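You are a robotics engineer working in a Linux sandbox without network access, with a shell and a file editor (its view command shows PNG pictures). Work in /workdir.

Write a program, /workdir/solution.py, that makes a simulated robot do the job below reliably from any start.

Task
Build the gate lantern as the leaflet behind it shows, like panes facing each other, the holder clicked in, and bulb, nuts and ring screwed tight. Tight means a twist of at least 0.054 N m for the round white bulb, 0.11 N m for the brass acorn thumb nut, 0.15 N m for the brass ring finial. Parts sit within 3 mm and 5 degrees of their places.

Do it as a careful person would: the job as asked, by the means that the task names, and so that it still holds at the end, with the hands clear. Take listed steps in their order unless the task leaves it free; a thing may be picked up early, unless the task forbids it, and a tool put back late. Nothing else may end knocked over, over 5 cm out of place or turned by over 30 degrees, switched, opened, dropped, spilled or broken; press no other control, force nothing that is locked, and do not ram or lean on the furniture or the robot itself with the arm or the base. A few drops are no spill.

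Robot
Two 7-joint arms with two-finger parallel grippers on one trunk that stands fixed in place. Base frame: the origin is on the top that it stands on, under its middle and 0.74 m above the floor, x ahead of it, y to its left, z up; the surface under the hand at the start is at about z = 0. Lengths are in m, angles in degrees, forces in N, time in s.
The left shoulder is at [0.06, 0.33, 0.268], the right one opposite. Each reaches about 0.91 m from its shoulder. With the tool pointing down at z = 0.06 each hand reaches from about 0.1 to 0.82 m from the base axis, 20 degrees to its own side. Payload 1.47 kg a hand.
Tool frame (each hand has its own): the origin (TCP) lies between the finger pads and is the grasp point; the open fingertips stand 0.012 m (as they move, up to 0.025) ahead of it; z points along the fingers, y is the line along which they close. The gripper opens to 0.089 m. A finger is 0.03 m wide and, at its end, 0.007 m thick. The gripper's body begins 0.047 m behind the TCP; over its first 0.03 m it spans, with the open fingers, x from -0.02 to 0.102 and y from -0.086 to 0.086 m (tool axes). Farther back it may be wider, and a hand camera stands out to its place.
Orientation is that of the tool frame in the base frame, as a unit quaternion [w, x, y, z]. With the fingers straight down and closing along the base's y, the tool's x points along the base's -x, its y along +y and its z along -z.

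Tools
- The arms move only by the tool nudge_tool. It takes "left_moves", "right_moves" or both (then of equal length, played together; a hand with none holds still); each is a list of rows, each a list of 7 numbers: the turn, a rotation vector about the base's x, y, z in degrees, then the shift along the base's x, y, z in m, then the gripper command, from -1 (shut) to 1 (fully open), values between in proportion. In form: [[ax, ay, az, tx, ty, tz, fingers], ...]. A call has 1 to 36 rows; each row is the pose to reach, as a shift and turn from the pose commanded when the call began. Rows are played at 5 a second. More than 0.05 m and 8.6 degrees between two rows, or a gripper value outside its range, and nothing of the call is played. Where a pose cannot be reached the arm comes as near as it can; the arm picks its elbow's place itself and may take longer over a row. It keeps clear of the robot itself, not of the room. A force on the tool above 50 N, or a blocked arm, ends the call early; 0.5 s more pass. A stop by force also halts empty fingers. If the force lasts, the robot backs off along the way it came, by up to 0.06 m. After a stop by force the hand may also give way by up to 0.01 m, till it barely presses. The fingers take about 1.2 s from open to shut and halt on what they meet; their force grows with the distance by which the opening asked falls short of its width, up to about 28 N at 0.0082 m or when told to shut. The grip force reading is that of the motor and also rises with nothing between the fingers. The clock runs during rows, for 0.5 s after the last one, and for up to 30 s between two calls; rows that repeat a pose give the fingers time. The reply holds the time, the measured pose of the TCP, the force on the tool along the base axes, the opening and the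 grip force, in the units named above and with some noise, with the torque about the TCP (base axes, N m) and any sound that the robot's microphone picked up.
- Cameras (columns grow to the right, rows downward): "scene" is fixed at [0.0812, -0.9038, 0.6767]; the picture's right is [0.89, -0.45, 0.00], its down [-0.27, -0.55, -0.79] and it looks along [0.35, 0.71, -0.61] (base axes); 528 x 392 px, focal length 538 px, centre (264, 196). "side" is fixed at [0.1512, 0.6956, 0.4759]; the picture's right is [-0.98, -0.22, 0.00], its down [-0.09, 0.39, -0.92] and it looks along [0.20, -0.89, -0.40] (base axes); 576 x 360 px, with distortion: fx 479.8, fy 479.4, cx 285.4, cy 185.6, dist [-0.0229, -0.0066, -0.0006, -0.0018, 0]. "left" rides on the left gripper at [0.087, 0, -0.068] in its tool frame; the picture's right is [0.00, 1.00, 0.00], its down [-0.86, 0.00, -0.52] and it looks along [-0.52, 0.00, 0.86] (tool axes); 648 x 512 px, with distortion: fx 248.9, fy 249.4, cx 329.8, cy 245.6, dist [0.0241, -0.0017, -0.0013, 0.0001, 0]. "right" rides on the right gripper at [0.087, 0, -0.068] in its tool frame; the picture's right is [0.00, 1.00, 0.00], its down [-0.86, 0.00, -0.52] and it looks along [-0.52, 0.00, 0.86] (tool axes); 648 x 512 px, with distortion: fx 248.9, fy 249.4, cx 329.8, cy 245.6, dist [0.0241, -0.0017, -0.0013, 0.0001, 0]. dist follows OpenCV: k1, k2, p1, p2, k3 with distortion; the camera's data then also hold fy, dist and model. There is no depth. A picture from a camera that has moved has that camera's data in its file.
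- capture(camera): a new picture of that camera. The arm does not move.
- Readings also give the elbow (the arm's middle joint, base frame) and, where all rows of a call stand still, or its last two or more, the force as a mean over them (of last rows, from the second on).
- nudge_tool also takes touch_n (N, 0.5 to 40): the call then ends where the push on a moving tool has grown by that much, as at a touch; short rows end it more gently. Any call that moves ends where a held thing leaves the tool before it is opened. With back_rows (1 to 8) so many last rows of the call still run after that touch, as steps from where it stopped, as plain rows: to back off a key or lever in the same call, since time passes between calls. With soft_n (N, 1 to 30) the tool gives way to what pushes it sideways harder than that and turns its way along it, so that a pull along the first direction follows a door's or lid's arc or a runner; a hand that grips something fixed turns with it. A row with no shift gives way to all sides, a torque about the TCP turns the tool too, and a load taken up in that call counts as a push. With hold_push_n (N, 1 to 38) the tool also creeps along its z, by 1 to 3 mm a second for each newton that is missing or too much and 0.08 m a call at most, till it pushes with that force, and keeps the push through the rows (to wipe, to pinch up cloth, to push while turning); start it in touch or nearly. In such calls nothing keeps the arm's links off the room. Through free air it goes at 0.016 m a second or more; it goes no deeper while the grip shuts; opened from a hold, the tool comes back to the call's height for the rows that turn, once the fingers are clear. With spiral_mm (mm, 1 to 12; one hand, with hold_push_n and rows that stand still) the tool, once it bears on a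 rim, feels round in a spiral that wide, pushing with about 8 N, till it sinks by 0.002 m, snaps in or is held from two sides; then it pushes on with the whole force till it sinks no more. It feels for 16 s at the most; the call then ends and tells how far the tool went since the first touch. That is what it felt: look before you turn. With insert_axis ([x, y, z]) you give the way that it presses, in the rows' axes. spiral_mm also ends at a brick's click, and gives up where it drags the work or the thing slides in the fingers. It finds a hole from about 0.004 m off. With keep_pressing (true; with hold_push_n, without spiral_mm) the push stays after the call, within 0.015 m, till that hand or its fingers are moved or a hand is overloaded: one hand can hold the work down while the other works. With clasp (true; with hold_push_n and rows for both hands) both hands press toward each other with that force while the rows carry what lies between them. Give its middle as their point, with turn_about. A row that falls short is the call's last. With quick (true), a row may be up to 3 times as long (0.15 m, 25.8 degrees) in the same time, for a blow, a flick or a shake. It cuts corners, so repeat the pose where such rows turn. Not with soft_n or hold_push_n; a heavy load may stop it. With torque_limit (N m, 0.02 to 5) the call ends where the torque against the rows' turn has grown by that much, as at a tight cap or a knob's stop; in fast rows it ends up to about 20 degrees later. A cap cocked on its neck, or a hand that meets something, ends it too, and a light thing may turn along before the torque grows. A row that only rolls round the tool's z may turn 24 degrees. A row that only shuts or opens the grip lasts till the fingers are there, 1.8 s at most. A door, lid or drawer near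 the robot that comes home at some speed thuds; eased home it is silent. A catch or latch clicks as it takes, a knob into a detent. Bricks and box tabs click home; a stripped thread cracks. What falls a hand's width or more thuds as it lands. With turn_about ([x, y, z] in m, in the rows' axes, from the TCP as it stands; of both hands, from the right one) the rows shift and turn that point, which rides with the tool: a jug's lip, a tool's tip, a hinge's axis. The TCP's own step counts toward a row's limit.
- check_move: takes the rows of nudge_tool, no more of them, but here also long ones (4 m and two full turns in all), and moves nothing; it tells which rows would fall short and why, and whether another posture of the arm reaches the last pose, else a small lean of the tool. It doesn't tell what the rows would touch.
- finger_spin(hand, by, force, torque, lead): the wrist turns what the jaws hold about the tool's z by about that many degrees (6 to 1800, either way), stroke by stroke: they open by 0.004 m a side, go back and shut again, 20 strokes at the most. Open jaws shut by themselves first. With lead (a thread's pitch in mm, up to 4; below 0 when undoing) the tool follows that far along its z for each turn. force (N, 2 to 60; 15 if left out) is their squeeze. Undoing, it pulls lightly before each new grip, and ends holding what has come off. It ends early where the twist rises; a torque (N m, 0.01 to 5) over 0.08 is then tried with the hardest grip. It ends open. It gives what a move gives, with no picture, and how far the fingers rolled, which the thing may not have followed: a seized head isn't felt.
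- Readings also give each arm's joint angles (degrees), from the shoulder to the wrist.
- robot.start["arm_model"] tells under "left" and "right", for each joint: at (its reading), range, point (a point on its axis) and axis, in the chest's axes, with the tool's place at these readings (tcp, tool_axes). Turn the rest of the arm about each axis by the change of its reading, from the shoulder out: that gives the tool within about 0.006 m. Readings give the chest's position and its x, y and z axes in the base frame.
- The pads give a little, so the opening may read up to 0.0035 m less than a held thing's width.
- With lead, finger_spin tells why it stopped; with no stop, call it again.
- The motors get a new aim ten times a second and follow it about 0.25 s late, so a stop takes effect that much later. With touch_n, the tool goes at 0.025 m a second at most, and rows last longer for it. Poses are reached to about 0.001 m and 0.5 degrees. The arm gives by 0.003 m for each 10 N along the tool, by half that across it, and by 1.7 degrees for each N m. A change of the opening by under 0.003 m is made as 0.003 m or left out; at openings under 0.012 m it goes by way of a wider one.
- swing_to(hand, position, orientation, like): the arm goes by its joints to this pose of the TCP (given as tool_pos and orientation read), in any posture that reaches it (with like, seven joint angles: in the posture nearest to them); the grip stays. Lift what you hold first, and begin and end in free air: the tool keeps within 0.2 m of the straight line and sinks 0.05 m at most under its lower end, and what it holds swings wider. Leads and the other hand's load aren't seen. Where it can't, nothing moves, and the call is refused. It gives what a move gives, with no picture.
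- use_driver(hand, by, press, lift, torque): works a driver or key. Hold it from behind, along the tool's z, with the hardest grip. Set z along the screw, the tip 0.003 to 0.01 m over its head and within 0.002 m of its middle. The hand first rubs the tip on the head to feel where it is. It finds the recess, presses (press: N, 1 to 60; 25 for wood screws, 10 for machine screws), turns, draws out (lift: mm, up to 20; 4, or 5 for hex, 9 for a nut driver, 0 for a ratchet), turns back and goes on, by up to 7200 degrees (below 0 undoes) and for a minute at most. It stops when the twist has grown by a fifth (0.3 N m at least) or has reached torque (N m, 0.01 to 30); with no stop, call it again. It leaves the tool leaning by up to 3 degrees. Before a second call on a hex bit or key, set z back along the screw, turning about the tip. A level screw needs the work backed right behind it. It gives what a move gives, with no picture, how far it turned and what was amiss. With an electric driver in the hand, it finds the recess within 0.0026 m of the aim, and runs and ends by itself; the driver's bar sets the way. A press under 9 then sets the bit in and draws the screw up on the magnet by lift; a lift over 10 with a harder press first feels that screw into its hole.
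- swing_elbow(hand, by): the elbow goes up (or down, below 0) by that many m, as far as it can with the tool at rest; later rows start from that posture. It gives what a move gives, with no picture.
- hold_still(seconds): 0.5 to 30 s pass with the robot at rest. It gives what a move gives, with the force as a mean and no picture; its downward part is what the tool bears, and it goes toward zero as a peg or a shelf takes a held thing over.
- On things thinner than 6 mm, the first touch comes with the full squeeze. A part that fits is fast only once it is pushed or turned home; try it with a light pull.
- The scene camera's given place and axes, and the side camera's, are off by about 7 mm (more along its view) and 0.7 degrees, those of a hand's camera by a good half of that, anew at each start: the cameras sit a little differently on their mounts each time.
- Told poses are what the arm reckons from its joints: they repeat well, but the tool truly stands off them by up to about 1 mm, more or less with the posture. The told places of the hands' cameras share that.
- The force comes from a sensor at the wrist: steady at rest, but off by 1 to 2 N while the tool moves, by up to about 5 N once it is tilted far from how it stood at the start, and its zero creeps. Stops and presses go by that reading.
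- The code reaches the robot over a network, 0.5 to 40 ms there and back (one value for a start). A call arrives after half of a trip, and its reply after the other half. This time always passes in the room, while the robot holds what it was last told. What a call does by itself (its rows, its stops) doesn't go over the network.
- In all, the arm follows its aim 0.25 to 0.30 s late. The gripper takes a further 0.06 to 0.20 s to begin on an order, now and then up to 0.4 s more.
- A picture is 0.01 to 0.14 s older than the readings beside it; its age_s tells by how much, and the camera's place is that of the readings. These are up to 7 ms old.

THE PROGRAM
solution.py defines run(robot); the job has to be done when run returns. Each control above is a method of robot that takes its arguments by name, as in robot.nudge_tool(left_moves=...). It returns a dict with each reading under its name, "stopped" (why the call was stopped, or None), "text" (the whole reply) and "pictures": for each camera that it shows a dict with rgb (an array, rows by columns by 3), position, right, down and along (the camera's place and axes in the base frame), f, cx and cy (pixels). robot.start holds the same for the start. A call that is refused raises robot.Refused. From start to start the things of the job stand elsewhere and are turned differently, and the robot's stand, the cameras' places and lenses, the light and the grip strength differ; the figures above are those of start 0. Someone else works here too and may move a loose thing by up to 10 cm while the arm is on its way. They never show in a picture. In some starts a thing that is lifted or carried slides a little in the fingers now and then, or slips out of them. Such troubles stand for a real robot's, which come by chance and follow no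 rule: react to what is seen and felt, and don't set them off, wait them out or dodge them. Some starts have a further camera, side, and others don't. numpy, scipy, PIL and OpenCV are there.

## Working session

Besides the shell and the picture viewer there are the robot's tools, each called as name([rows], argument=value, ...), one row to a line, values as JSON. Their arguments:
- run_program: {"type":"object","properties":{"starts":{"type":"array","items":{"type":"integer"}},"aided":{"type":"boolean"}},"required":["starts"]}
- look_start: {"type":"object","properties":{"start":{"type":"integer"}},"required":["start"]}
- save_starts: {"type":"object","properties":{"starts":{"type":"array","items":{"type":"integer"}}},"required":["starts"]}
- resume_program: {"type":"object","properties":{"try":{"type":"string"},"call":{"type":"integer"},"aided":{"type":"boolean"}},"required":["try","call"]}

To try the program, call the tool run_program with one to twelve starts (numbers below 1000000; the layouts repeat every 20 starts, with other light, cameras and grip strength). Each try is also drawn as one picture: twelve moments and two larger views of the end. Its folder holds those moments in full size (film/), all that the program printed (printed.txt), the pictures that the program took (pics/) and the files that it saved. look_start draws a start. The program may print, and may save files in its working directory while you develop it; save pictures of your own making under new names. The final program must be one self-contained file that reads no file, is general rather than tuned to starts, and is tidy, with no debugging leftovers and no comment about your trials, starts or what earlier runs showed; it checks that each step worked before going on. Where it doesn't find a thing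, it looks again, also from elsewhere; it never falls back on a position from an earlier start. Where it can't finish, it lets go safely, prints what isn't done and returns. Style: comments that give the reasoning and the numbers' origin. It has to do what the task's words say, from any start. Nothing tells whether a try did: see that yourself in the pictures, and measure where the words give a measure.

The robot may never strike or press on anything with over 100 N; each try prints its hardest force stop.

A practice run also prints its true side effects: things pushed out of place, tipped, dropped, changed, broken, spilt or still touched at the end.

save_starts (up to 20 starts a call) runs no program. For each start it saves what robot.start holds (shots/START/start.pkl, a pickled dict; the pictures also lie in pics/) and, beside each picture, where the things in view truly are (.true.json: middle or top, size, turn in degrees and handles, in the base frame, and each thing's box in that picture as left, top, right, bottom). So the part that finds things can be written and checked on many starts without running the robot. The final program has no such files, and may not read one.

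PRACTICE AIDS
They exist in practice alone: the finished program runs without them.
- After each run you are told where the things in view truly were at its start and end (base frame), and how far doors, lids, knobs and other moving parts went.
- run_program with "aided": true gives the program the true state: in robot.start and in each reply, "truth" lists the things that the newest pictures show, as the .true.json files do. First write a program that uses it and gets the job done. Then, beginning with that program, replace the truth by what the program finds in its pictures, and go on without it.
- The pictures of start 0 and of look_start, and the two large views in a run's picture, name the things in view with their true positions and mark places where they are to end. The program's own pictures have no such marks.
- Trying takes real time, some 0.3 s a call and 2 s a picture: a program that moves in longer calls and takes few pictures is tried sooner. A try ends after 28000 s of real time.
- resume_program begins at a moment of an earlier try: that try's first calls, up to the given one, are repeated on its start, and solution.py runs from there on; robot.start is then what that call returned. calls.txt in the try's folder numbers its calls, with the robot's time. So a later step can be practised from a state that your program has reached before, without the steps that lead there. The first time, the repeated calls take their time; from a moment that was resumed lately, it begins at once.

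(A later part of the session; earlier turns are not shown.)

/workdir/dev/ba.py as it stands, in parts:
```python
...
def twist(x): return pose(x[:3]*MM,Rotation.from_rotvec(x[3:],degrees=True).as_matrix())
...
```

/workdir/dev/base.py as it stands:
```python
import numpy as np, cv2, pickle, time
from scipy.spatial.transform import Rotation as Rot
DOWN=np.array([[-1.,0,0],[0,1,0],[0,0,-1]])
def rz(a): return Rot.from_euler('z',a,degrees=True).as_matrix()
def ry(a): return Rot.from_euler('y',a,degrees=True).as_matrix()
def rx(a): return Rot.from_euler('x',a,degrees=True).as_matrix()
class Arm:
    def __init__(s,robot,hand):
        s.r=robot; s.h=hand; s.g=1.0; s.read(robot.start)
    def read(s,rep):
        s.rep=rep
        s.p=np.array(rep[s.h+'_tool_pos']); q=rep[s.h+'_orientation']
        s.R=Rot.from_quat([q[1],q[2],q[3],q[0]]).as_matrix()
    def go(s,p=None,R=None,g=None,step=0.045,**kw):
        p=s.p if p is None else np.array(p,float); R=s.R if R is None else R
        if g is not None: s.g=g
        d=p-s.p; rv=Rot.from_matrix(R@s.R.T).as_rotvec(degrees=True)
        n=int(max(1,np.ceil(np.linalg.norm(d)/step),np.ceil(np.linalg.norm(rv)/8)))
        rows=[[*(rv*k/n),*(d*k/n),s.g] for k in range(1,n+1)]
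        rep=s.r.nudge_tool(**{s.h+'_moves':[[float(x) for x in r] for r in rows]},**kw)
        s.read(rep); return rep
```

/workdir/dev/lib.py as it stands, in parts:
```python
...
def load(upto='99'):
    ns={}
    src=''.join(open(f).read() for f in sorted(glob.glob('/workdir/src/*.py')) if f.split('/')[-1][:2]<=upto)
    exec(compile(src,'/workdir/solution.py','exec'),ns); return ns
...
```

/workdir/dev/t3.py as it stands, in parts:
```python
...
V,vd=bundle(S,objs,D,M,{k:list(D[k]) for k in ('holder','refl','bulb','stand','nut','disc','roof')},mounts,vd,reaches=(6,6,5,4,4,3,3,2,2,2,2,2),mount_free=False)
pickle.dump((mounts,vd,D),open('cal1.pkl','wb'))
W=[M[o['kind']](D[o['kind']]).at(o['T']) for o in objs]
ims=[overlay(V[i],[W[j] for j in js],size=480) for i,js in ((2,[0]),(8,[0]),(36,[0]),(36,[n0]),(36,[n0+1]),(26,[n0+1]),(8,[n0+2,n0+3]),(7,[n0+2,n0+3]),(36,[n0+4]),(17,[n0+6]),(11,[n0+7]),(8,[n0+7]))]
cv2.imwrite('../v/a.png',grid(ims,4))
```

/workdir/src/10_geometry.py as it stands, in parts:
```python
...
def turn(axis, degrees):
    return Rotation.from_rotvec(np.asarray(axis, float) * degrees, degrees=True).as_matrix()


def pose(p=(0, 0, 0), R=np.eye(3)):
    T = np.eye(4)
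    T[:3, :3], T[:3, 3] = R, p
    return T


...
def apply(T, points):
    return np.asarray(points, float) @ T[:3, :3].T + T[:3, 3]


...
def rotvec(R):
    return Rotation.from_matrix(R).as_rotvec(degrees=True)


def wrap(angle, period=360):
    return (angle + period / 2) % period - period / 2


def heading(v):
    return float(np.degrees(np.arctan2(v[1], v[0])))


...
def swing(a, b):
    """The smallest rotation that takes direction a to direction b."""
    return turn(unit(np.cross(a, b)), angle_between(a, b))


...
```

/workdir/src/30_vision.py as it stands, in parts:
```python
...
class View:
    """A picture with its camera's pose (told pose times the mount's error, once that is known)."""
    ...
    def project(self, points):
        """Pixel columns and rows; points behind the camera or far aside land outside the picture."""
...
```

View /workdir/v/a.png

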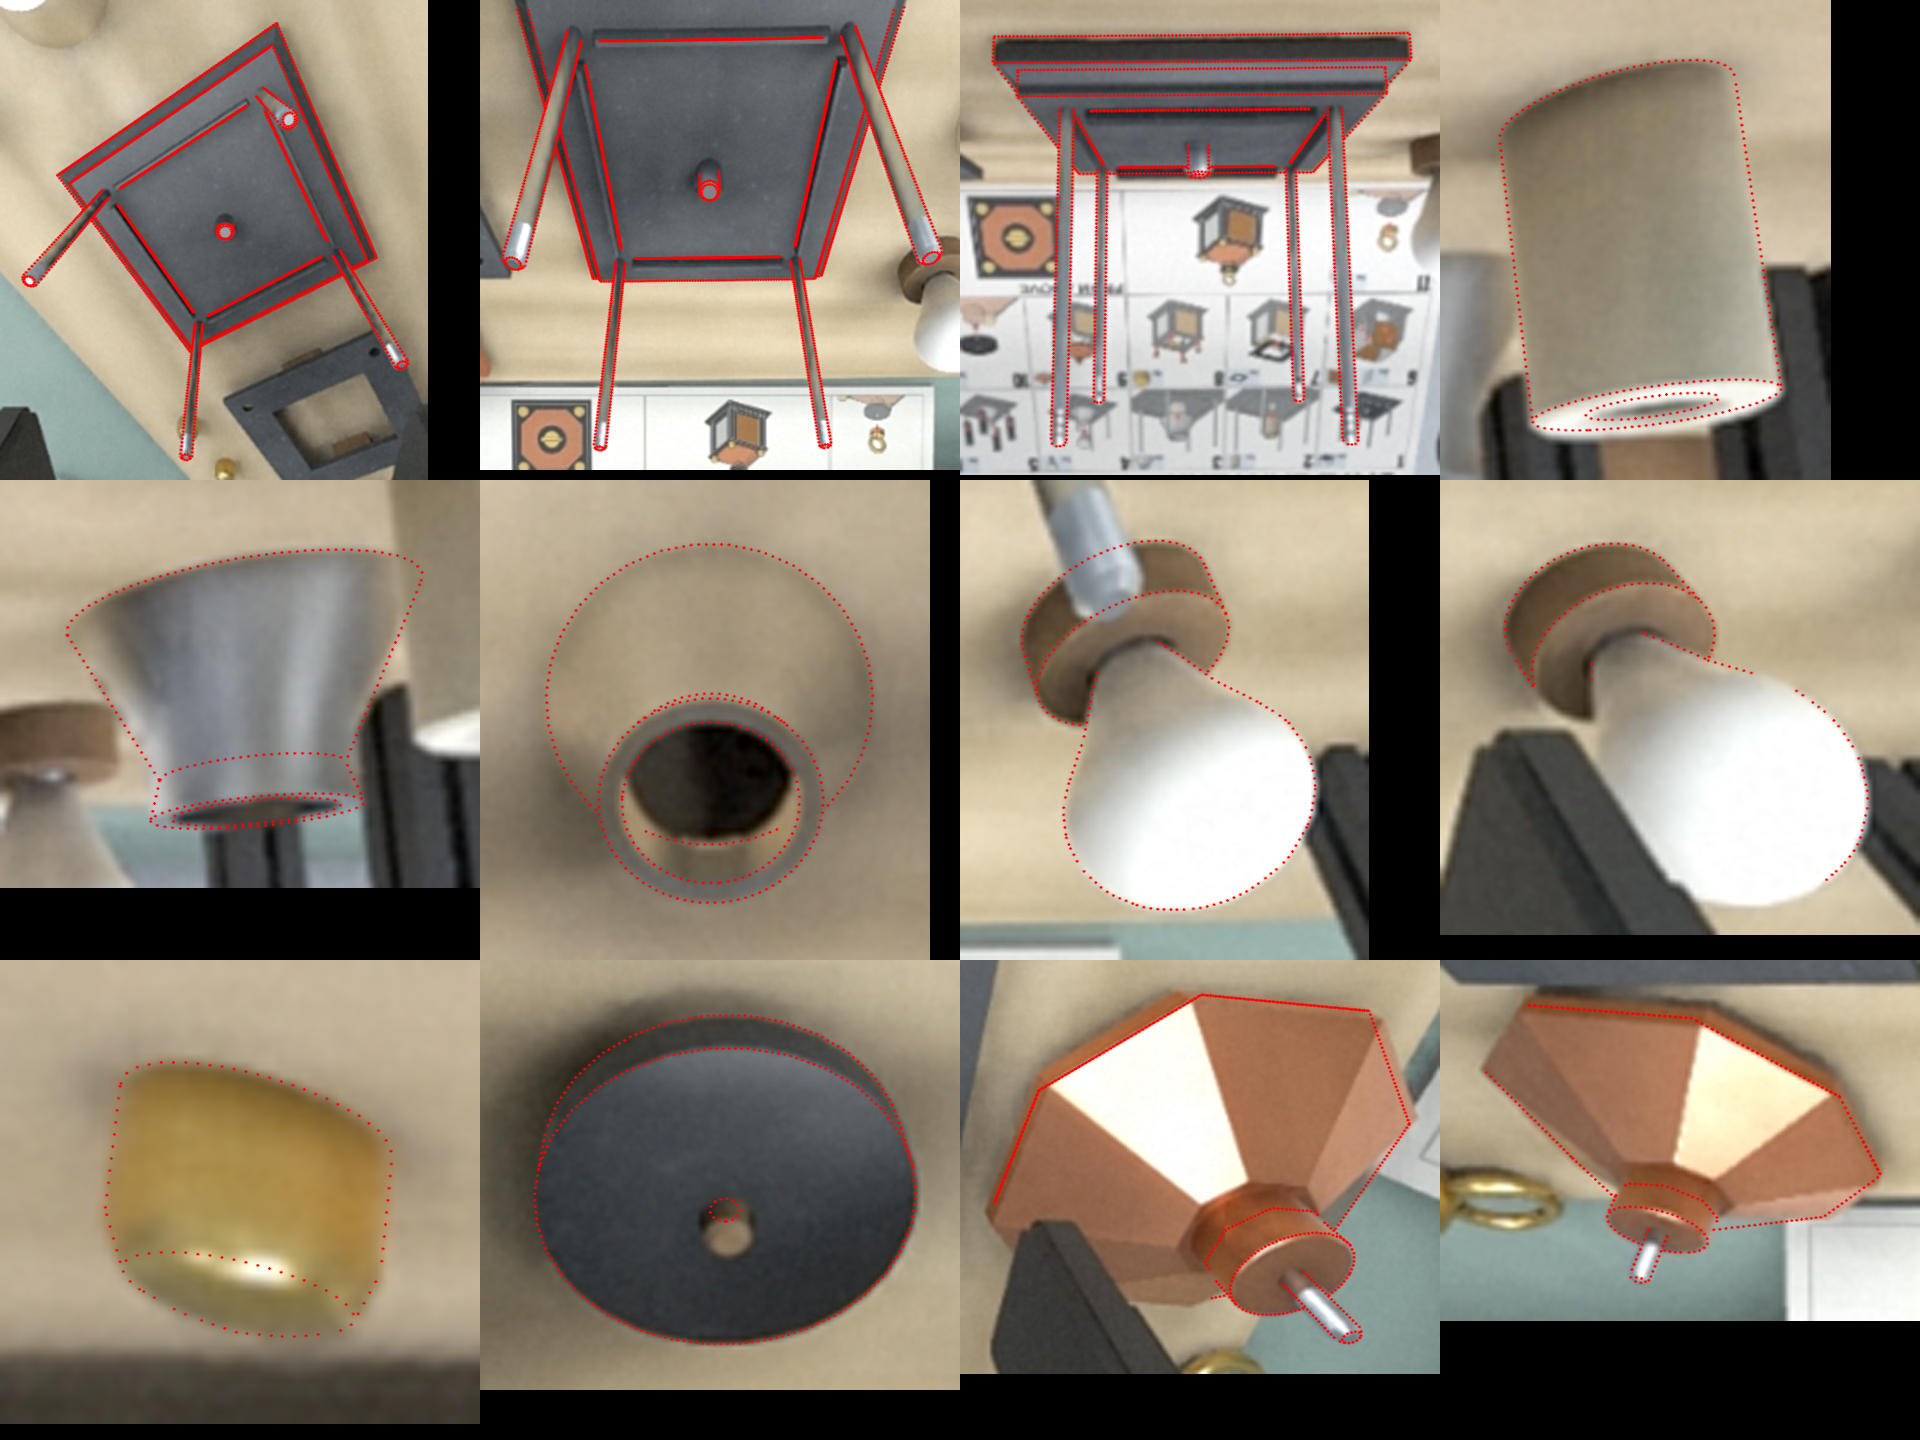

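```bash
cd /workdir; cat dev/base.py > solution.py; cat >> solution.py <<'E'
def G(w): return w/0.0888*2-1
def run(robot):
    R=Arm(robot,'right'); L=Arm(robot,'left')
    shots=[]
    def snap(a,tag):
        c=robot.capture(camera=a.h); o=L if a is R else R
        shots.append(dict(pic=c['pictures'][a.h],p=a.p,R=a.R,hand=a.h,tag=tag,w=a.rep[a.h+'_opening'],op=o.p,oR=o.R,ow=o.rep[o.h+'_opening']))
    def ang(a,T): return Rot.from_matrix(a.R@T.T).as_rotvec(degrees=True).round(2)
    T=rz(-120)@DOWN
    L.go([0.35,0.3,0.3],rz(90)@DOWN)
    R.go([0.345,-0.2,0.2],T); p0=R.p.copy(); cmd=np.zeros(3)
    def st(tag): print(tag,((R.p-p0-cmd)*1000).round(1),ang(R,T),R.rep['right_wrist_force'],R.rep['right_moment'],R.rep['time'])
    for k in range(4): R.read(robot.hold_still(seconds=0.5)); st('hold')
    for d in ([.3,0,0],[.3,0,0],[-.3,.3,0],[0,0,0],[0,0,0],[0,-.5,0],[0,0,-2],[0,0,-2],[0,0,-5],[1,1,0],[0,0,-10],[0,0,19],[0,0,-19],[0,0,19]):
        d=np.array(d)/1000; cmd+=d
        R.read(robot.nudge_tool(right_moves=[[0,0,0,*map(float,d),1]]*2)); st(str(d*1000))
    for w in (0.0888,0.07,0.05,0.03,0.018,0.0):
        R.go(g=G(w)); R.read(robot.hold_still(seconds=1)); print(w,R.rep['right_opening'],R.rep['right_grasp_force']); snap(R,'fingers')
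    # left camera looks sideways along -y
    L.go([0.33,0.12,0.24],rz(90)@DOWN); L.go([0.33,0.12,0.24],rz(180)@DOWN);L.go([0.33,0.12,0.24],rz(270)@DOWN)
    LT=rx(-65)@rz(270)@DOWN
    L.go([0.35,0.06,0.2],LT); print(L.rep['left_joint angles'],L.p,ang(L,LT))
    for yaw,w in ((-180,0.0),(-180,0.04),(-180,0.0888),(-90,0.0888),(-270,0.0888),(-270,0.03)):
        R.go([0.35,-0.12,0.25],rz(yaw)@DOWN,g=G(w)); R.read(robot.hold_still(seconds=1)); L.read(R.rep); snap(L,'gripper')
    def show(tag,p,tip,w,yaw=-120):
        T=rz(yaw)@DOWN; z=tip+0.025
        R.go([p[0],p[1],0.25],T,g=G(w+0.02)); R.go([p[0],p[1],z+0.03],T); snap(R,tag+'_pre'); R.go([p[0],p[1],z],T,touch_n=5)
        print(tag,R.rep['stopped'],R.p)
        R.go(g=-1); R.read(robot.hold_still(seconds=0.5)); print('  ',R.rep['right_opening'],R.rep['right_grasp_force'],R.rep['right_wrist_force'],R.rep['right_moment']); snap(R,tag+'_grip')
        R.go([p[0],p[1],0.28],T); R.go([0.35,-0.07,0.32],rz(-270)@DOWN)
        R.read(robot.hold_still(seconds=1)); print('  ',R.rep['right_wrist_force'],R.rep['right_moment']); L.read(R.rep); snap(R,tag+'_held'); snap(L,tag+'_side')
        R.go([0.35,-0.03,0.32],rx(40)@rz(-270)@DOWN); L.read(R.rep); snap(L,tag+'_under')
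        R.go([0.35,-0.1,0.3],rz(-200)@DOWN)
        R.go([p[0],p[1],0.25],T); R.go([p[0],p[1],z+0.01],T); R.go([p[0],p[1],z],T,touch_n=5); R.go(g=G(w+0.02)); R.go([p[0],p[1],0.25],T)
    show('roof',(0.4745,-0.3638),0.052,0.026,-96)
    show('nut',(0.2455,-0.335),0.015,0.017,-90)
    show('holder',(0.255,-0.03),0.04,0.026,-90)
    show('bulb',(0.415,-0.025),0.052,0.041,-90)
    pickle.dump(shots,open('explore.pkl','wb'))
E
```

```text
(no output)
```

run_program(starts=[0])

```text
start 0: the program ran to its end; ended at 157 s after 140 calls; force stops 0; side effects: none; picture: runs/005_start0/film.png
truly, at the start (base frame, m): silver cone reflector middle [0.335, -0.02, 0.032], turned -90.0 degrees; grooved corner post middle [0.255, 0.055, 0.06], turned -90.0 degrees; amber pane middle [0.255, 0.145, 0.056], turned -90.0 degrees; grooved corner post middle [0.325, 0.055, 0.06], turned -90.0 degrees; opal pane middle [0.325, 0.145, 0.056], turned -90.0 degrees; grooved corner post middle [0.395, 0.055, 0.06], turned -90.0 degrees; amber pane middle [0.395, 0.145, 0.056], turned -90.0 degrees; grooved corner post middle [0.465, 0.055, 0.06], turned -90.0 degrees; opal pane middle [0.465, 0.145, 0.056], turned -90.0 degrees; square top frame middle [0.345, -0.32, 0.031], turned -90.0 degrees; copper lantern roof middle [0.474, -0.364, 0.047], turned -96.0 degrees; black rain disc middle [0.34, -0.445, 0.027], turned -90.0 degrees; ivory lamp holder middle [0.255, -0.03, 0.035], turned -90.0 degrees; round white bulb middle [0.415, -0.025, 0.049], turned -90.0 degrees; brass acorn thumb nut middle [0.245, -0.28, 0.021], turned -90.0 degrees; brass acorn thumb nut middle [0.245, -0.335, 0.021], turned -90.0 degrees
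truly, at the end (base frame, m): silver cone reflector middle [0.335, -0.02, 0.032], turned -90.0 degrees; grooved corner post middle [0.255, 0.055, 0.06], turned -90.0 degrees; amber pane middle [0.255, 0.145, 0.056], turned -90.0 degrees; grooved corner post middle [0.325, 0.055, 0.06], turned -90.0 degrees; opal pane middle [0.325, 0.145, 0.056], turned -90.0 degrees; grooved corner post middle [0.395, 0.055, 0.06], turned -90.0 degrees; amber pane middle [0.395, 0.145, 0.056], turned -90.0 degrees; grooved corner post middle [0.465, 0.055, 0.06], turned -90.0 degrees; opal pane middle [0.465, 0.145, 0.056], turned -90.0 degrees; square top frame middle [0.345, -0.32, 0.031], turned -90.0 degrees; copper lantern roof middle [0.466, -0.318, 0.047], turned -94.0 degrees; black rain disc middle [0.34, -0.445, 0.027], turned -90.0 degrees; ivory lamp holder middle [0.255, -0.03, 0.035], turned -90.0 degrees; round white bulb middle [0.415, -0.025, 0.049], turned -90.0 degrees; brass acorn thumb nut middle [0.245, -0.28, 0.021], turned -90.0 degrees; brass acorn thumb nut middle [0.257, 0.032, 0.021], turned 118.0 degrees
hold [-0.1 -0.2  0. ] [0.08 0.31 0.1 ] [0.0, -0.1, 0.2] [0.02, 0.01, 0.0] 7.7
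hold [ 0.  -0.2  0. ] [0.08 0.31 0.1 ] [0.0, -0.2, 0.2] [0.03, 0.0, 0.0] 8.7
hold [ 0.  -0.2  0. ] [0.08 0.31 0.1 ] [0.0, -0.2, 0.2] [0.03, 0.0, 0.0] 9.7
hold [ 0.  -0.2  0. ] [0.08 0.31 0.1 ] [0.0, -0.2, 0.3] [0.03, 0.0, 0.0] 10.7
[0.3 0.  0. ] [-0.3 -0.2  0. ] [0.08 0.31 0.1 ] [0.0, -0.3, 0.3] [0.05, 0.0, 0.0] 11.6
[0.3 0.  0. ] [-0.6 -0.2  0. ] [0.08 0.31 0.1 ] [0.1, -0.2, 0.3] [0.04, 0.01, 0.0] 12.5
[-0.3  0.3  0. ] [-0.   0.3 -0.3] [0.08 0.31 0.1 ] [0.0, -0.3, 0.2] [0.05, 0.01, -0.01] 13.4
[0. 0. 0.] [-0.   0.2 -0.2] [0.08 0.31 0.1 ] [0.3, -0.3, 0.2] [0.05, 0.04, 0.0] 14.3
[0. 0. 0.] [-0.   0.2 -0.3] [0.08 0.31 0.1 ] [0.0, -0.3, 0.2] [0.04, 0.01, -0.01] 15.3
[ 0.  -0.5  0. ] [-0.5 -0.2 -0.3] [0.08 0.31 0.1 ] [0.0, 0.1, 0.0] [-0.01, 0.0, 0.0] 16.2
[ 0.  0. -2.] [-0.1 -0.3  0.4] [0.08 0.31 0.1 ] [0.1, 0.2, 0.1] [-0.02, 0.02, -0.01] 17.1
[ 0.  0. -2.] [-0.2 -0.1  0.4] [0.08 0.31 0.1 ] [0.1, 0.0, -0.1] [-0.01, 0.01, 0.0] 18.0
[ 0.  0. -5.] [-0.  -0.   0.1] [0.08 0.31 0.1 ] [0.1, -0.2, 0.0] [0.03, 0.02, 0.0] 18.9
[1. 1. 0.] [-0.6  0.1  0.2] [0.08 0.31 0.1 ] [0.1, -0.4, 0.0] [0.05, 0.01, 0.0] 19.9
[  0.   0. -10.] [-0.5 -0.   0. ] [0.08 0.31 0.1 ] [0.1, 0.0, -0.1] [0.01, 0.01, 0.0] 20.8
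[ 0.  0. 19.] [-0.   0.3  0.1] [0.14 0.21 0.1 ] [0.2, -0.1, 0.2] [0.01, 0.02, -0.01] 21.7
[  0.   0. -19.] [-0.6 -0.1  0.3] [0.08 0.31 0.1 ] [0.4, -0.1, 0.2] [0.01, 0.07, 0.0] 22.6
[ 0.  0. 19.] [-0.7 -0.1  0.1] [0.14 0.21 0.1 ] [0.2, -0.1, -0.3] [0.02, 0.02, -0.01] 23.5
0.0888 0.0888 0.1
0.07 0.07 0.1
0.05 0.05 0.1
0.03 0.03 0.1
0.018 0.0181 0.0
0.0 0.0 23.4
[24.0, -16.8, -7.4, 156.4, 83.6, 59.0, 45.5] [0.3502 0.0595 0.1998] [ 0.03  0.03 -0.4 ]
roof None [ 0.474  -0.3634  0.0762]
   0.0 21.6 [-0.3, -0.2, 0.4] [0.03, -0.04, 0.0]
   [0.0, -0.1, 0.3] [0.01, -0.01, -0.01]
nut None [ 0.2453 -0.3351  0.0405]
   0.0168 27.6 [0.4, -0.1, 0.5] [0.03, 0.05, 0.0]
   [0.4, -0.1, -0.2] [0.02, 0.06, -0.01]
holder None [ 0.3416 -0.0312  0.321 ]
   0.0 17.9 [0.3, -0.2, 0.5] [-0.02, 0.08, 0.0]
   [0.4, 0.0, 0.1] [0.02, 0.07, -0.01]
bulb None [ 0.3426 -0.0287  0.3211]
   0.0 17.5 [0.2, -0.2, 0.2] [0.01, 0.07, -0.01]
   [0.3, -0.4, -0.1] [0.07, 0.04, -0.01]
```

```bash
cd /workdir; cp runs/005_start0/explore.pkl dev/ex1.pkl; python3 - <<'E'
import pickle, cv2, numpy as np
S=pickle.load(open('dev/ex1.pkl','rb'))
def up(i,fx=2): 
    im=S[i]['pic']['rgb'][:,:,::-1].copy(); cv2.putText(im,f"{i} {S[i]['tag']}",(5,20),0,0.7,(0,0,255),2); return cv2.resize(im,None,fx=fx,fy=fx,interpolation=cv2.INTER_AREA)
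for i,s in enumerate(S[:22]): print(i,s['tag'],s['p'],s['op'],s['ow'])
idx=[3,5,6,7,8,9,10,11,12,13,17,18,19,20,21,22]
cv2.imwrite('v/a.png',np.vstack([np.hstack([up(idx[4*i+j],0.75) for j in range(4)]) for i in range(4)]))
E
```

```text
0 fingers [ 0.3458 -0.1994  0.1999] [0.3494 0.2997 0.2996] 0.0888
1 fingers [ 0.3457 -0.1994  0.1999] [0.3494 0.2997 0.2996] 0.0888
2 fingers [ 0.3457 -0.1994  0.1998] [0.3494 0.2997 0.2996] 0.0888
3 fingers [ 0.3457 -0.1994  0.1998] [0.3494 0.2997 0.2996] 0.0888
4 fingers [ 0.3457 -0.1994  0.1997] [0.3494 0.2997 0.2996] 0.0888
5 fingers [ 0.3457 -0.1994  0.1997] [0.3494 0.2997 0.2996] 0.0888
6 gripper [0.35   0.0598 0.1996] [ 0.3503 -0.1199  0.2506] 0.0
7 gripper [0.35   0.0598 0.1996] [ 0.3503 -0.1197  0.2493] 0.04
8 gripper [0.35   0.0598 0.1996] [ 0.35   -0.12    0.2506] 0.0888
9 gripper [0.35   0.0597 0.1996] [ 0.3501 -0.1203  0.2498] 0.0888
10 gripper [0.35   0.0598 0.1996] [ 0.3503 -0.1199  0.2501] 0.0888
11 gripper [0.35   0.0598 0.1996] [ 0.3492 -0.1202  0.2498] 0.03
12 roof_pre [ 0.4743 -0.3641  0.1069] [0.35   0.0598 0.1996] 0.0888
13 roof_grip [ 0.474  -0.3634  0.0766] [0.35   0.0598 0.1996] 0.0888
14 roof_held [ 0.3497 -0.0701  0.3199] [0.35   0.0598 0.1996] 0.0888
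15 roof_side [0.35   0.0598 0.1996] [ 0.3497 -0.0701  0.3199] 0.0
16 roof_under [0.35   0.0597 0.1996] [ 0.35   -0.0299  0.3204] 0.0
17 nut_pre [ 0.2455 -0.3346  0.0699] [0.35   0.0597 0.1996] 0.0888
18 nut_grip [ 0.2453 -0.3351  0.0405] [0.35   0.0597 0.1996] 0.0888
19 nut_held [ 0.3501 -0.0707  0.3205] [0.35   0.0599 0.1996] 0.0888
20 nut_side [0.35   0.0599 0.1996] [ 0.3501 -0.0707  0.3205] 0.0168
21 nut_under [0.35   0.0599 0.1996] [ 0.3505 -0.0296  0.3198] 0.0168
```

View /workdir/v/a.png

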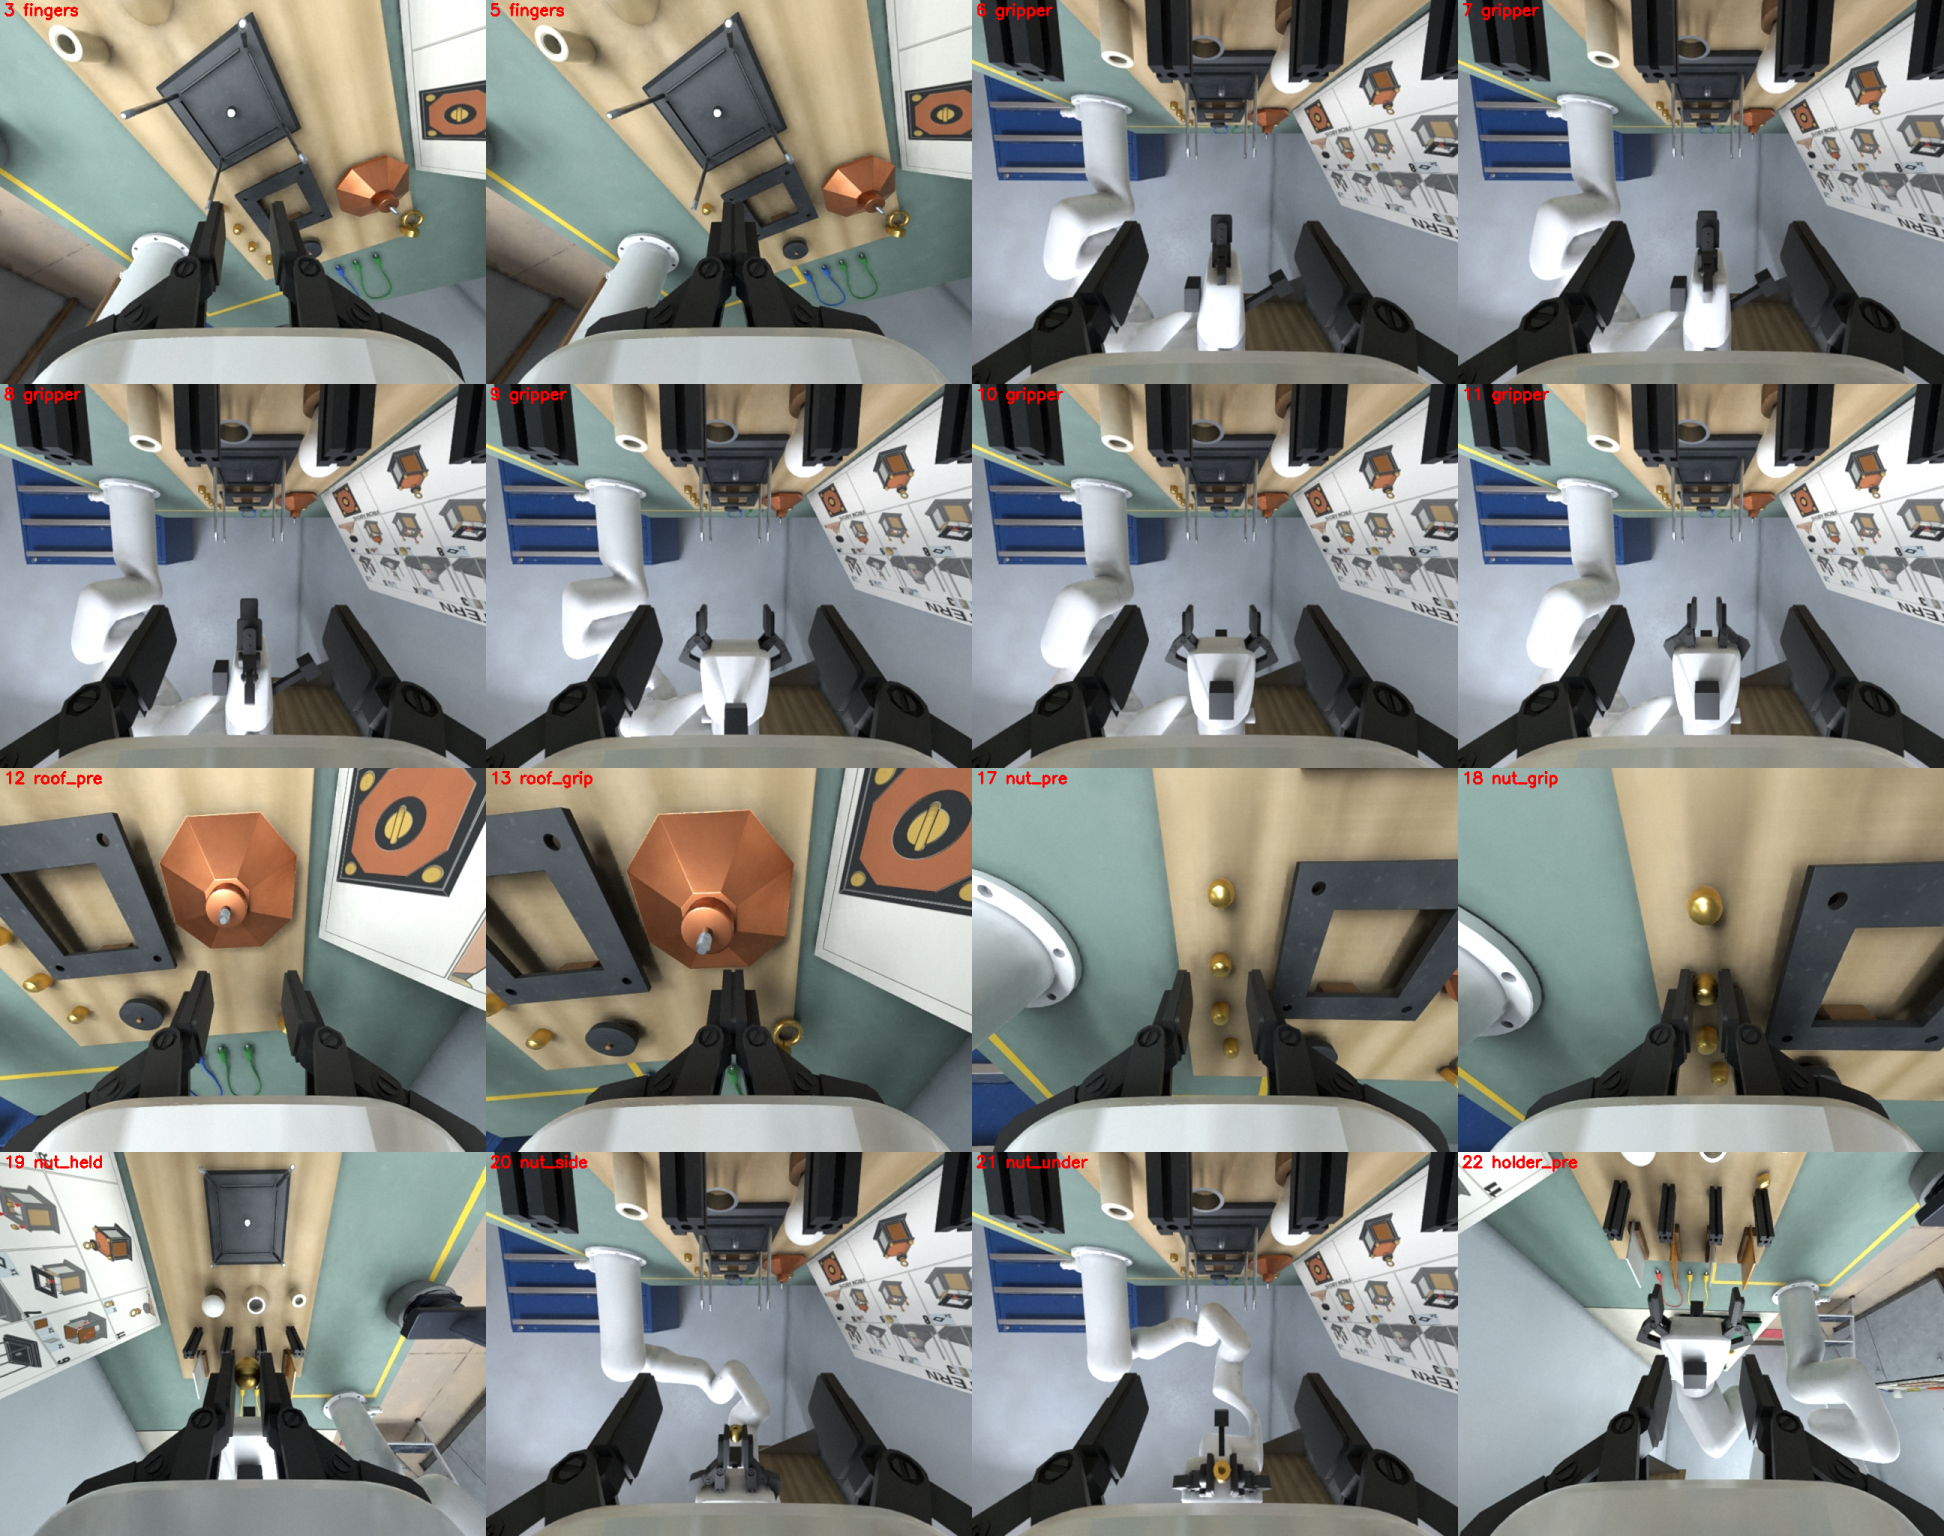

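```bash
cd /workdir/dev; cat > t4.py <<'E'
from ba import *
S=pickle.load(open('ex1.pkl','rb'))
mounts,vd,D0=pickle.load(open('cal1.pkl','rb'))
def ortho(s,axis,rng,off=0,px=3):
    v=View(s['pic'],twist(mounts[s['hand']])); T=pose(s['op'],s['oR'])
    a=np.arange(rng[0],rng[1],1/px); z=np.arange(-190,40,1/px)
    A,Zz=np.meshgrid(a,z); P=np.zeros(A.shape+(3,)); P[...,axis]=A; P[...,2]=Zz; P[...,1-axis]=off
    im=cv2.remap(v.rgb,v.project(apply(T,P*MM)).astype(np.float32),None,cv2.INTER_CUBIC)
    im=np.clip(255*(np.clip(im[...,::-1],0,255)/255)**0.6,0,255).astype(np.uint8).copy()
    for t in range(-200,200,20):
        c=(0,0,255) if t==0 else (0,200,0)
        cv2.line(im,(int((t-rng[0])*px),0),(int((t-rng[0])*px),2000),c,1); cv2.putText(im,str(t),(int((t-rng[0])*px),12),0,0.4,(0,0,0))
        cv2.line(im,(0,int((t+190)*px)),(2000,int((t+190)*px)),c,1); cv2.putText(im,str(t),(0,int((t+190)*px)),0,0.4,(0,0,0))
    return im
cv2.imwrite('../v/a.png',np.hstack([ortho(S[7],0,(-80,130)),ortho(S[10],1,(-100,100)),ortho(S[11],1,(-100,100))]))
E
python3 t4.py
```

```text
(no output)
```

View /workdir/v/a.png

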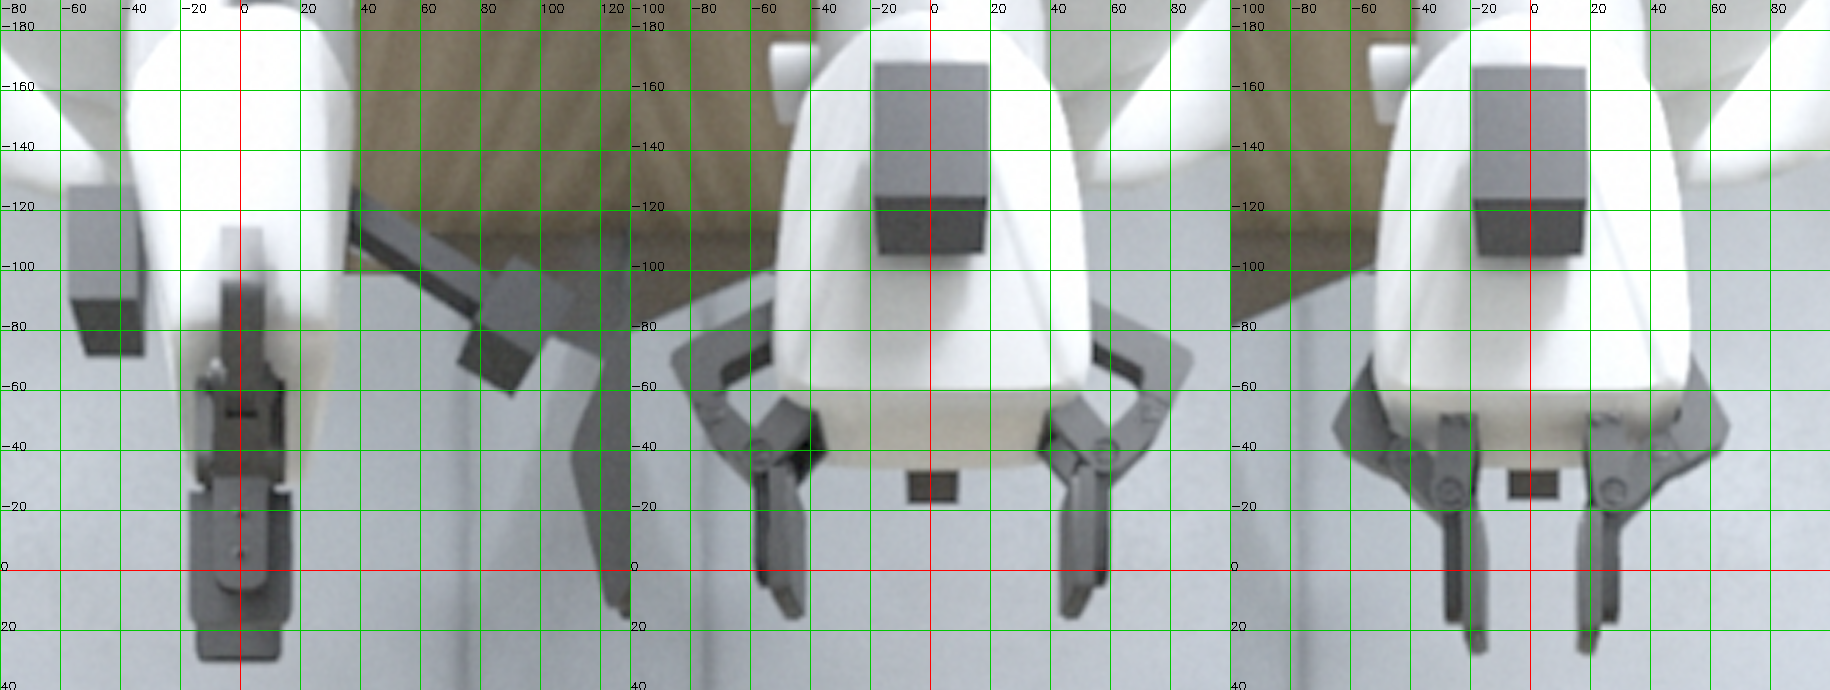

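```bash
cd /workdir; cat > src/20_gripper.py <<'E'


# ---------------------------------------------------------------- the gripper's shape

WIDEST = 88.8 * MM
CAMERA_SEAT = pose([0.087, 0, -0.068], np.array([[0, 1, 0], [-0.8549, 0, -0.5188], [-0.5188, 0, 0.8549]]).T)


def fingertip(opening):
    """How far the fingertips stand ahead of the TCP: 12 mm when open, up to 25 mm on their 55 mm links."""
    return -0.030 + np.sqrt(0.055 ** 2 - (0.0355 - (WIDEST - opening) / 2) ** 2)


def gripper_boxes(opening):
    """Boxes (mm, tool frame) round pads, finger backs, knuckles, body and camera, measured on side views."""
    y, t = opening / MM / 2, fingertip(opening) / MM
    finger = [(-15, 15, y, y + 7, t - 42, t), (-9, 9, y, y + 13, t - 42, t - 9),
              (-16, 16, y + 1, y + 28, t - 56, t - 42), (-16, 16, y + 1, y + 49, t - 95, t - 56)]
    mirrored = [(x0, x1, -y1, -y0, z0, z1) for x0, x1, y0, y1, z0, z1 in finger]
    return finger + mirrored + [(-22, 22, -53, 53, -80, -47), (-38, 38, -53, 53, -190, -80),
                                (-56, -33, -14, 14, -120, -83), (70, 108, -12, 12, -102, -58)]


def gripper_mesh(opening):
    boxes = [box(*b) for b in gripper_boxes(opening)]
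    return sum(boxes[1:], boxes[0])


def gripper_points(opening):
    """Points on the gripper's boxes, about 5 mm apart."""
    clouds = []
    for b in gripper_boxes(opening):
        axes = [np.linspace(lo, hi, int((hi - lo) / 5) + 2) for lo, hi in zip(b[::2], b[1::2])]
        grid = np.stack(np.meshgrid(*axes, indexing='ij'), -1)
        skin = np.ones(grid.shape[:3], bool)
        skin[1:-1, 1:-1, 1:-1] = False
        clouds.append(grid[skin])
    return np.concatenate(clouds) * MM


def down(facing):
    """The tool pointing straight down, its camera on the side that this heading names."""
    return turn(Z, facing) @ np.diag([1.0, -1.0, -1.0])


def lean_and_facing(R):
    """A tool's orientation as down(facing) followed by a lean (rotation vector)."""
    lean = swing(-Z, R[:, 2])
    return rotvec(lean), heading(lean.T @ R[:, 0])
E
cat > src/50_hand.py <<'E'


# ---------------------------------------------------------------- one arm

class Trouble(Exception):
    """A step went wrong in a way that a fresh look and another attempt may mend."""


class Hand:
    def __init__(self, robot, name, hands):
        self.robot, self.name, self.hands = robot, name, hands
        self.side = 1 if name == 'left' else -1
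        self.shoulder = np.array(robot.start['arm_model'][name]['point'][0][:2]) + robot.start['chest position'][:2]
        self.mount = np.eye(4)
        self.read(robot.start)
        self.aim, self.samples = self.T, 1
        self.command = 1.0

    def read(self, reply):
        w, x, y, z = reply[self.name + '_orientation']
        self.T = pose(reply[self.name + '_tool_pos'], Rotation.from_quat([x, y, z, w]).as_matrix())
        self.force = np.array(reply[self.name + '_wrist_force'])
        self.moment = np.array(reply[self.name + '_moment'])
        self.opening = reply[self.name + '_opening']
        self.squeeze = reply[self.name + '_grasp_force']
        self.joints = np.array(reply[self.name + '_joint angles'])

    def call(self, tool, **arguments):
        self.reply = getattr(self.robot, tool)(**arguments)
        for hand in self.hands:
            hand.read(self.reply)
        return self.reply

    @property
    def p(self):
        return self.T[:3, 3]

    def roll(self, T):
        """The wrist's turn from the middle of its range, where the camera points away from the shoulder."""
        return wrap(lean_and_facing(T[:3, :3])[1] - heading(T[:2, 3] - self.shoulder))

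    def rows(self, poses, command):
        return [[*map(float, rotvec(T[:3, :3] @ self.aim[:3, :3].T)), *map(float, T[:3, 3] - self.aim[:3, 3]),
                 float(command)] for T in poses]

    def play(self, poses, **options):
        """Run through the poses; True if the last was sent without a stop."""
        for k in range(0, len(poses), 36):
            part = poses[k:k + 36]
            reply = self.call('nudge_tool', **{self.name + '_moves': self.rows(part, self.command)}, **options)
            if reply['stopped']:
                self.resync()
                return False
            self.aim = part[-1]
        return True

    def resync(self):
        self.aim, self.samples = self.T, 1

    def settle_aim(self):
        """Rows count from the commanded pose, which is never told. In free air the readings scatter
        by some 0.4 mm about it, so a running mean of them gives it better than the last one."""
        if np.linalg.norm(self.p - self.aim[:3, 3]) > 2 * MM:
            self.resync()
        self.samples = min(self.samples + 1, 4)
        self.aim = pose(self.aim[:3, 3] + (self.p - self.aim[:3, 3]) / self.samples, self.T[:3, :3])

    def line(self, start, goal, step=0.045):
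        """Poses from start to goal; the wrist turns the way that keeps it inside its range."""
        (lean0, _), (lean1, _) = lean_and_facing(start[:3, :3]), lean_and_facing(goal[:3, :3])
        p0, p1, roll0, roll1 = start[:3, 3], goal[:3, 3], self.roll(start), self.roll(goal)
        if abs(wrap(roll1 - roll0)) < 30:
            roll1 = roll0 + wrap(roll1 - roll0)
        azimuth0 = heading(p0[:2] - self.shoulder)
        spin = roll1 - roll0 + wrap(heading(p1[:2] - self.shoulder) - azimuth0)
        n = int(np.ceil(max(np.linalg.norm(p1 - p0) / step, np.hypot(spin, np.linalg.norm(lean1 - lean0)) / 7.5, 1)))
        return [pose(p0 + s * (p1 - p0), turn(lean0 + s * (lean1 - lean0), 1) @ down(azimuth0 + roll0 + s * spin))
                for s in np.arange(1, n + 1) / n]

    def go(self, *goals, step=0.045):
        """Move through free air, and make sure that the hand got there."""
        poses = []
        for goal in goals:
            poses += self.line(poses[-1] if poses else self.aim, goal, step)
        done = self.play(poses)
        self.settle_aim()
        if not done or not self.is_at(goals[-1]):
            raise Trouble(f'the {self.name} hand did not get to {goals[-1][:3, 3].round(3)}: {self.reply["stopped"]}')

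    def is_at(self, T):
        return np.linalg.norm(self.p - T[:3, 3]) < 4 * MM and np.linalg.norm(rotvec(self.T[:3, :3] @ T[:3, :3].T)) < 2

    def look(self):
        picture = self.robot.capture(camera=self.name)['pictures'][self.name]
        return self.view_of(picture)

    def view_of(self, picture):
        view = View(picture, self.mount)
        view.hand, view.tool, view.opening = self.name, self.T, self.opening
        return view
E
cat > dev/build.py <<'E'
import glob,sys
src=''.join(open(f).read() for f in sorted(glob.glob('/workdir/src/*.py')))
for extra in sys.argv[1:]: src+='\n\n'+open(extra).read()
open('/workdir/solution.py','w').write(src)
E
cat > dev/r_survey.py <<'E'
import pickle
def run(robot):
    hands=[]; hands+=[Hand(robot,n,hands) for n in ('left','right')]
    L,R=hands; shots=[]
    tr=robot.start['truth']; tr=tr['things'] if isinstance(tr,dict) and 'things' in tr else tr
    print(str(tr)[:200])
    fr=[t for t in tr if t['name']=='square top frame'][0]['centre']
    b=np.array([fr[0]+0.005,fr[1]+0.165,0])
    def snap(h,tag):
        pic=robot.capture(camera=h.name)['pictures'][h.name]
        shots.append(dict(pic=pic,T=h.T,hand=h.name,w=h.opening,tag=tag,q=h.joints))
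    def park(h): h.go(pose([0.3,0.45*h.side,0.3],down(0)))
    park(L)
    for h in (R,L):
        s=h.side
        for p,f in (([0.40,0.40*s,0.26],0),([0.25,0.28*s,0.26],-90*s),([0.40,0.22*s,0.26],0),([0.45,0.12*s,0.26],-90*s),([0.40,0.02*s,0.26],0)):
            h.go(pose(p,down(f))); snap(h,'survey')
        az=heading(b[:2]-h.shoulder)
        for r in (-135,-45,45,135):
            h.go(pose(b+[0,0,0.19],down(az+r))); snap(h,'cal')
        h.go(pose(b+[0,0,0.26],down(az))); park(h)
    pickle.dump(dict(shots=shots,base=b,truth=tr),open('survey.pkl','wb'))
E
python3 dev/build.py dev/r_survey.py
```

```text
(no output)
```

run_program(starts=[6], aided=true)

```text
start 6: the program ran to its end; ended at 80 s after 41 calls; force stops 0; side effects: none; picture: runs/006_start6/film.png
truly, at the start (base frame, m): silver cone reflector middle [0.347, 0.015, 0.032], turned 178.0 degrees; grooved corner post middle [0.255, 0.105, 0.06], turned -90.0 degrees; amber pane middle [0.255, 0.195, 0.056], turned -90.0 degrees; grooved corner post middle [0.325, 0.105, 0.06], turned -90.0 degrees; opal pane middle [0.325, 0.195, 0.056], turned -90.0 degrees; grooved corner post middle [0.395, 0.105, 0.06], turned -90.0 degrees; amber pane middle [0.395, 0.195, 0.056], turned -90.0 degrees; grooved corner post middle [0.465, 0.105, 0.06], turned -90.0 degrees; opal pane middle [0.465, 0.195, 0.056], turned -90.0 degrees; square top frame middle [0.345, -0.27, 0.031], turned -90.0 degrees; copper lantern roof middle [0.47, -0.27, 0.047], turned -90.0 degrees; black rain disc middle [0.34, -0.395, 0.027], turned -90.0 degrees; ivory lamp holder middle [0.241, 0.013, 0.025], turned 148.0 degrees; round white bulb middle [0.408, -0.013, 0.028], turned -133.0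 degrees; brass acorn thumb nut middle [0.245, -0.23, 0.021], turned -90.0 degrees; brass acorn thumb nut middle [0.245, -0.285, 0.021], turned -90.0 degrees
truly, at the end (base frame, m): silver cone reflector middle [0.347, 0.015, 0.032], turned 178.0 degrees; grooved corner post middle [0.255, 0.105, 0.06], turned -90.0 degrees; amber pane middle [0.255, 0.195, 0.056], turned -90.0 degrees; grooved corner post middle [0.325, 0.105, 0.06], turned -90.0 degrees; opal pane middle [0.325, 0.195, 0.056], turned -90.0 degrees; grooved corner post middle [0.395, 0.105, 0.06], turned -90.0 degrees; amber pane middle [0.395, 0.195, 0.056], turned -90.0 degrees; grooved corner post middle [0.465, 0.105, 0.06], turned -90.0 degrees; opal pane middle [0.465, 0.195, 0.056], turned -90.0 degrees; square top frame middle [0.345, -0.27, 0.031], turned -90.0 degrees; copper lantern roof middle [0.47, -0.27, 0.047], turned -90.0 degrees; black rain disc middle [0.34, -0.395, 0.027], turned -90.0 degrees; ivory lamp holder middle [0.241, 0.013, 0.025], turned 148.0 degrees; round white bulb middle [0.408, -0.013, 0.028], turned -133.0 degrees; brass acorn thumb nut middle [0.245, -0.23, 0.021], turned -90.0 degrees; brass acorn thumb nut middle [0.245, -0.285, 0.021], turned -90.0 degrees
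[{'name': 'silver cone reflector', 'centre': [0.347, 0.015, 0.032], 'size': [0.059, 0.059, 0.04], 'yaw': 178.0, 'tilt': 0, 'foot_top_z': [0.012, 0.052]}, {'name': 'grooved corner post', 'centre': [0.2
```

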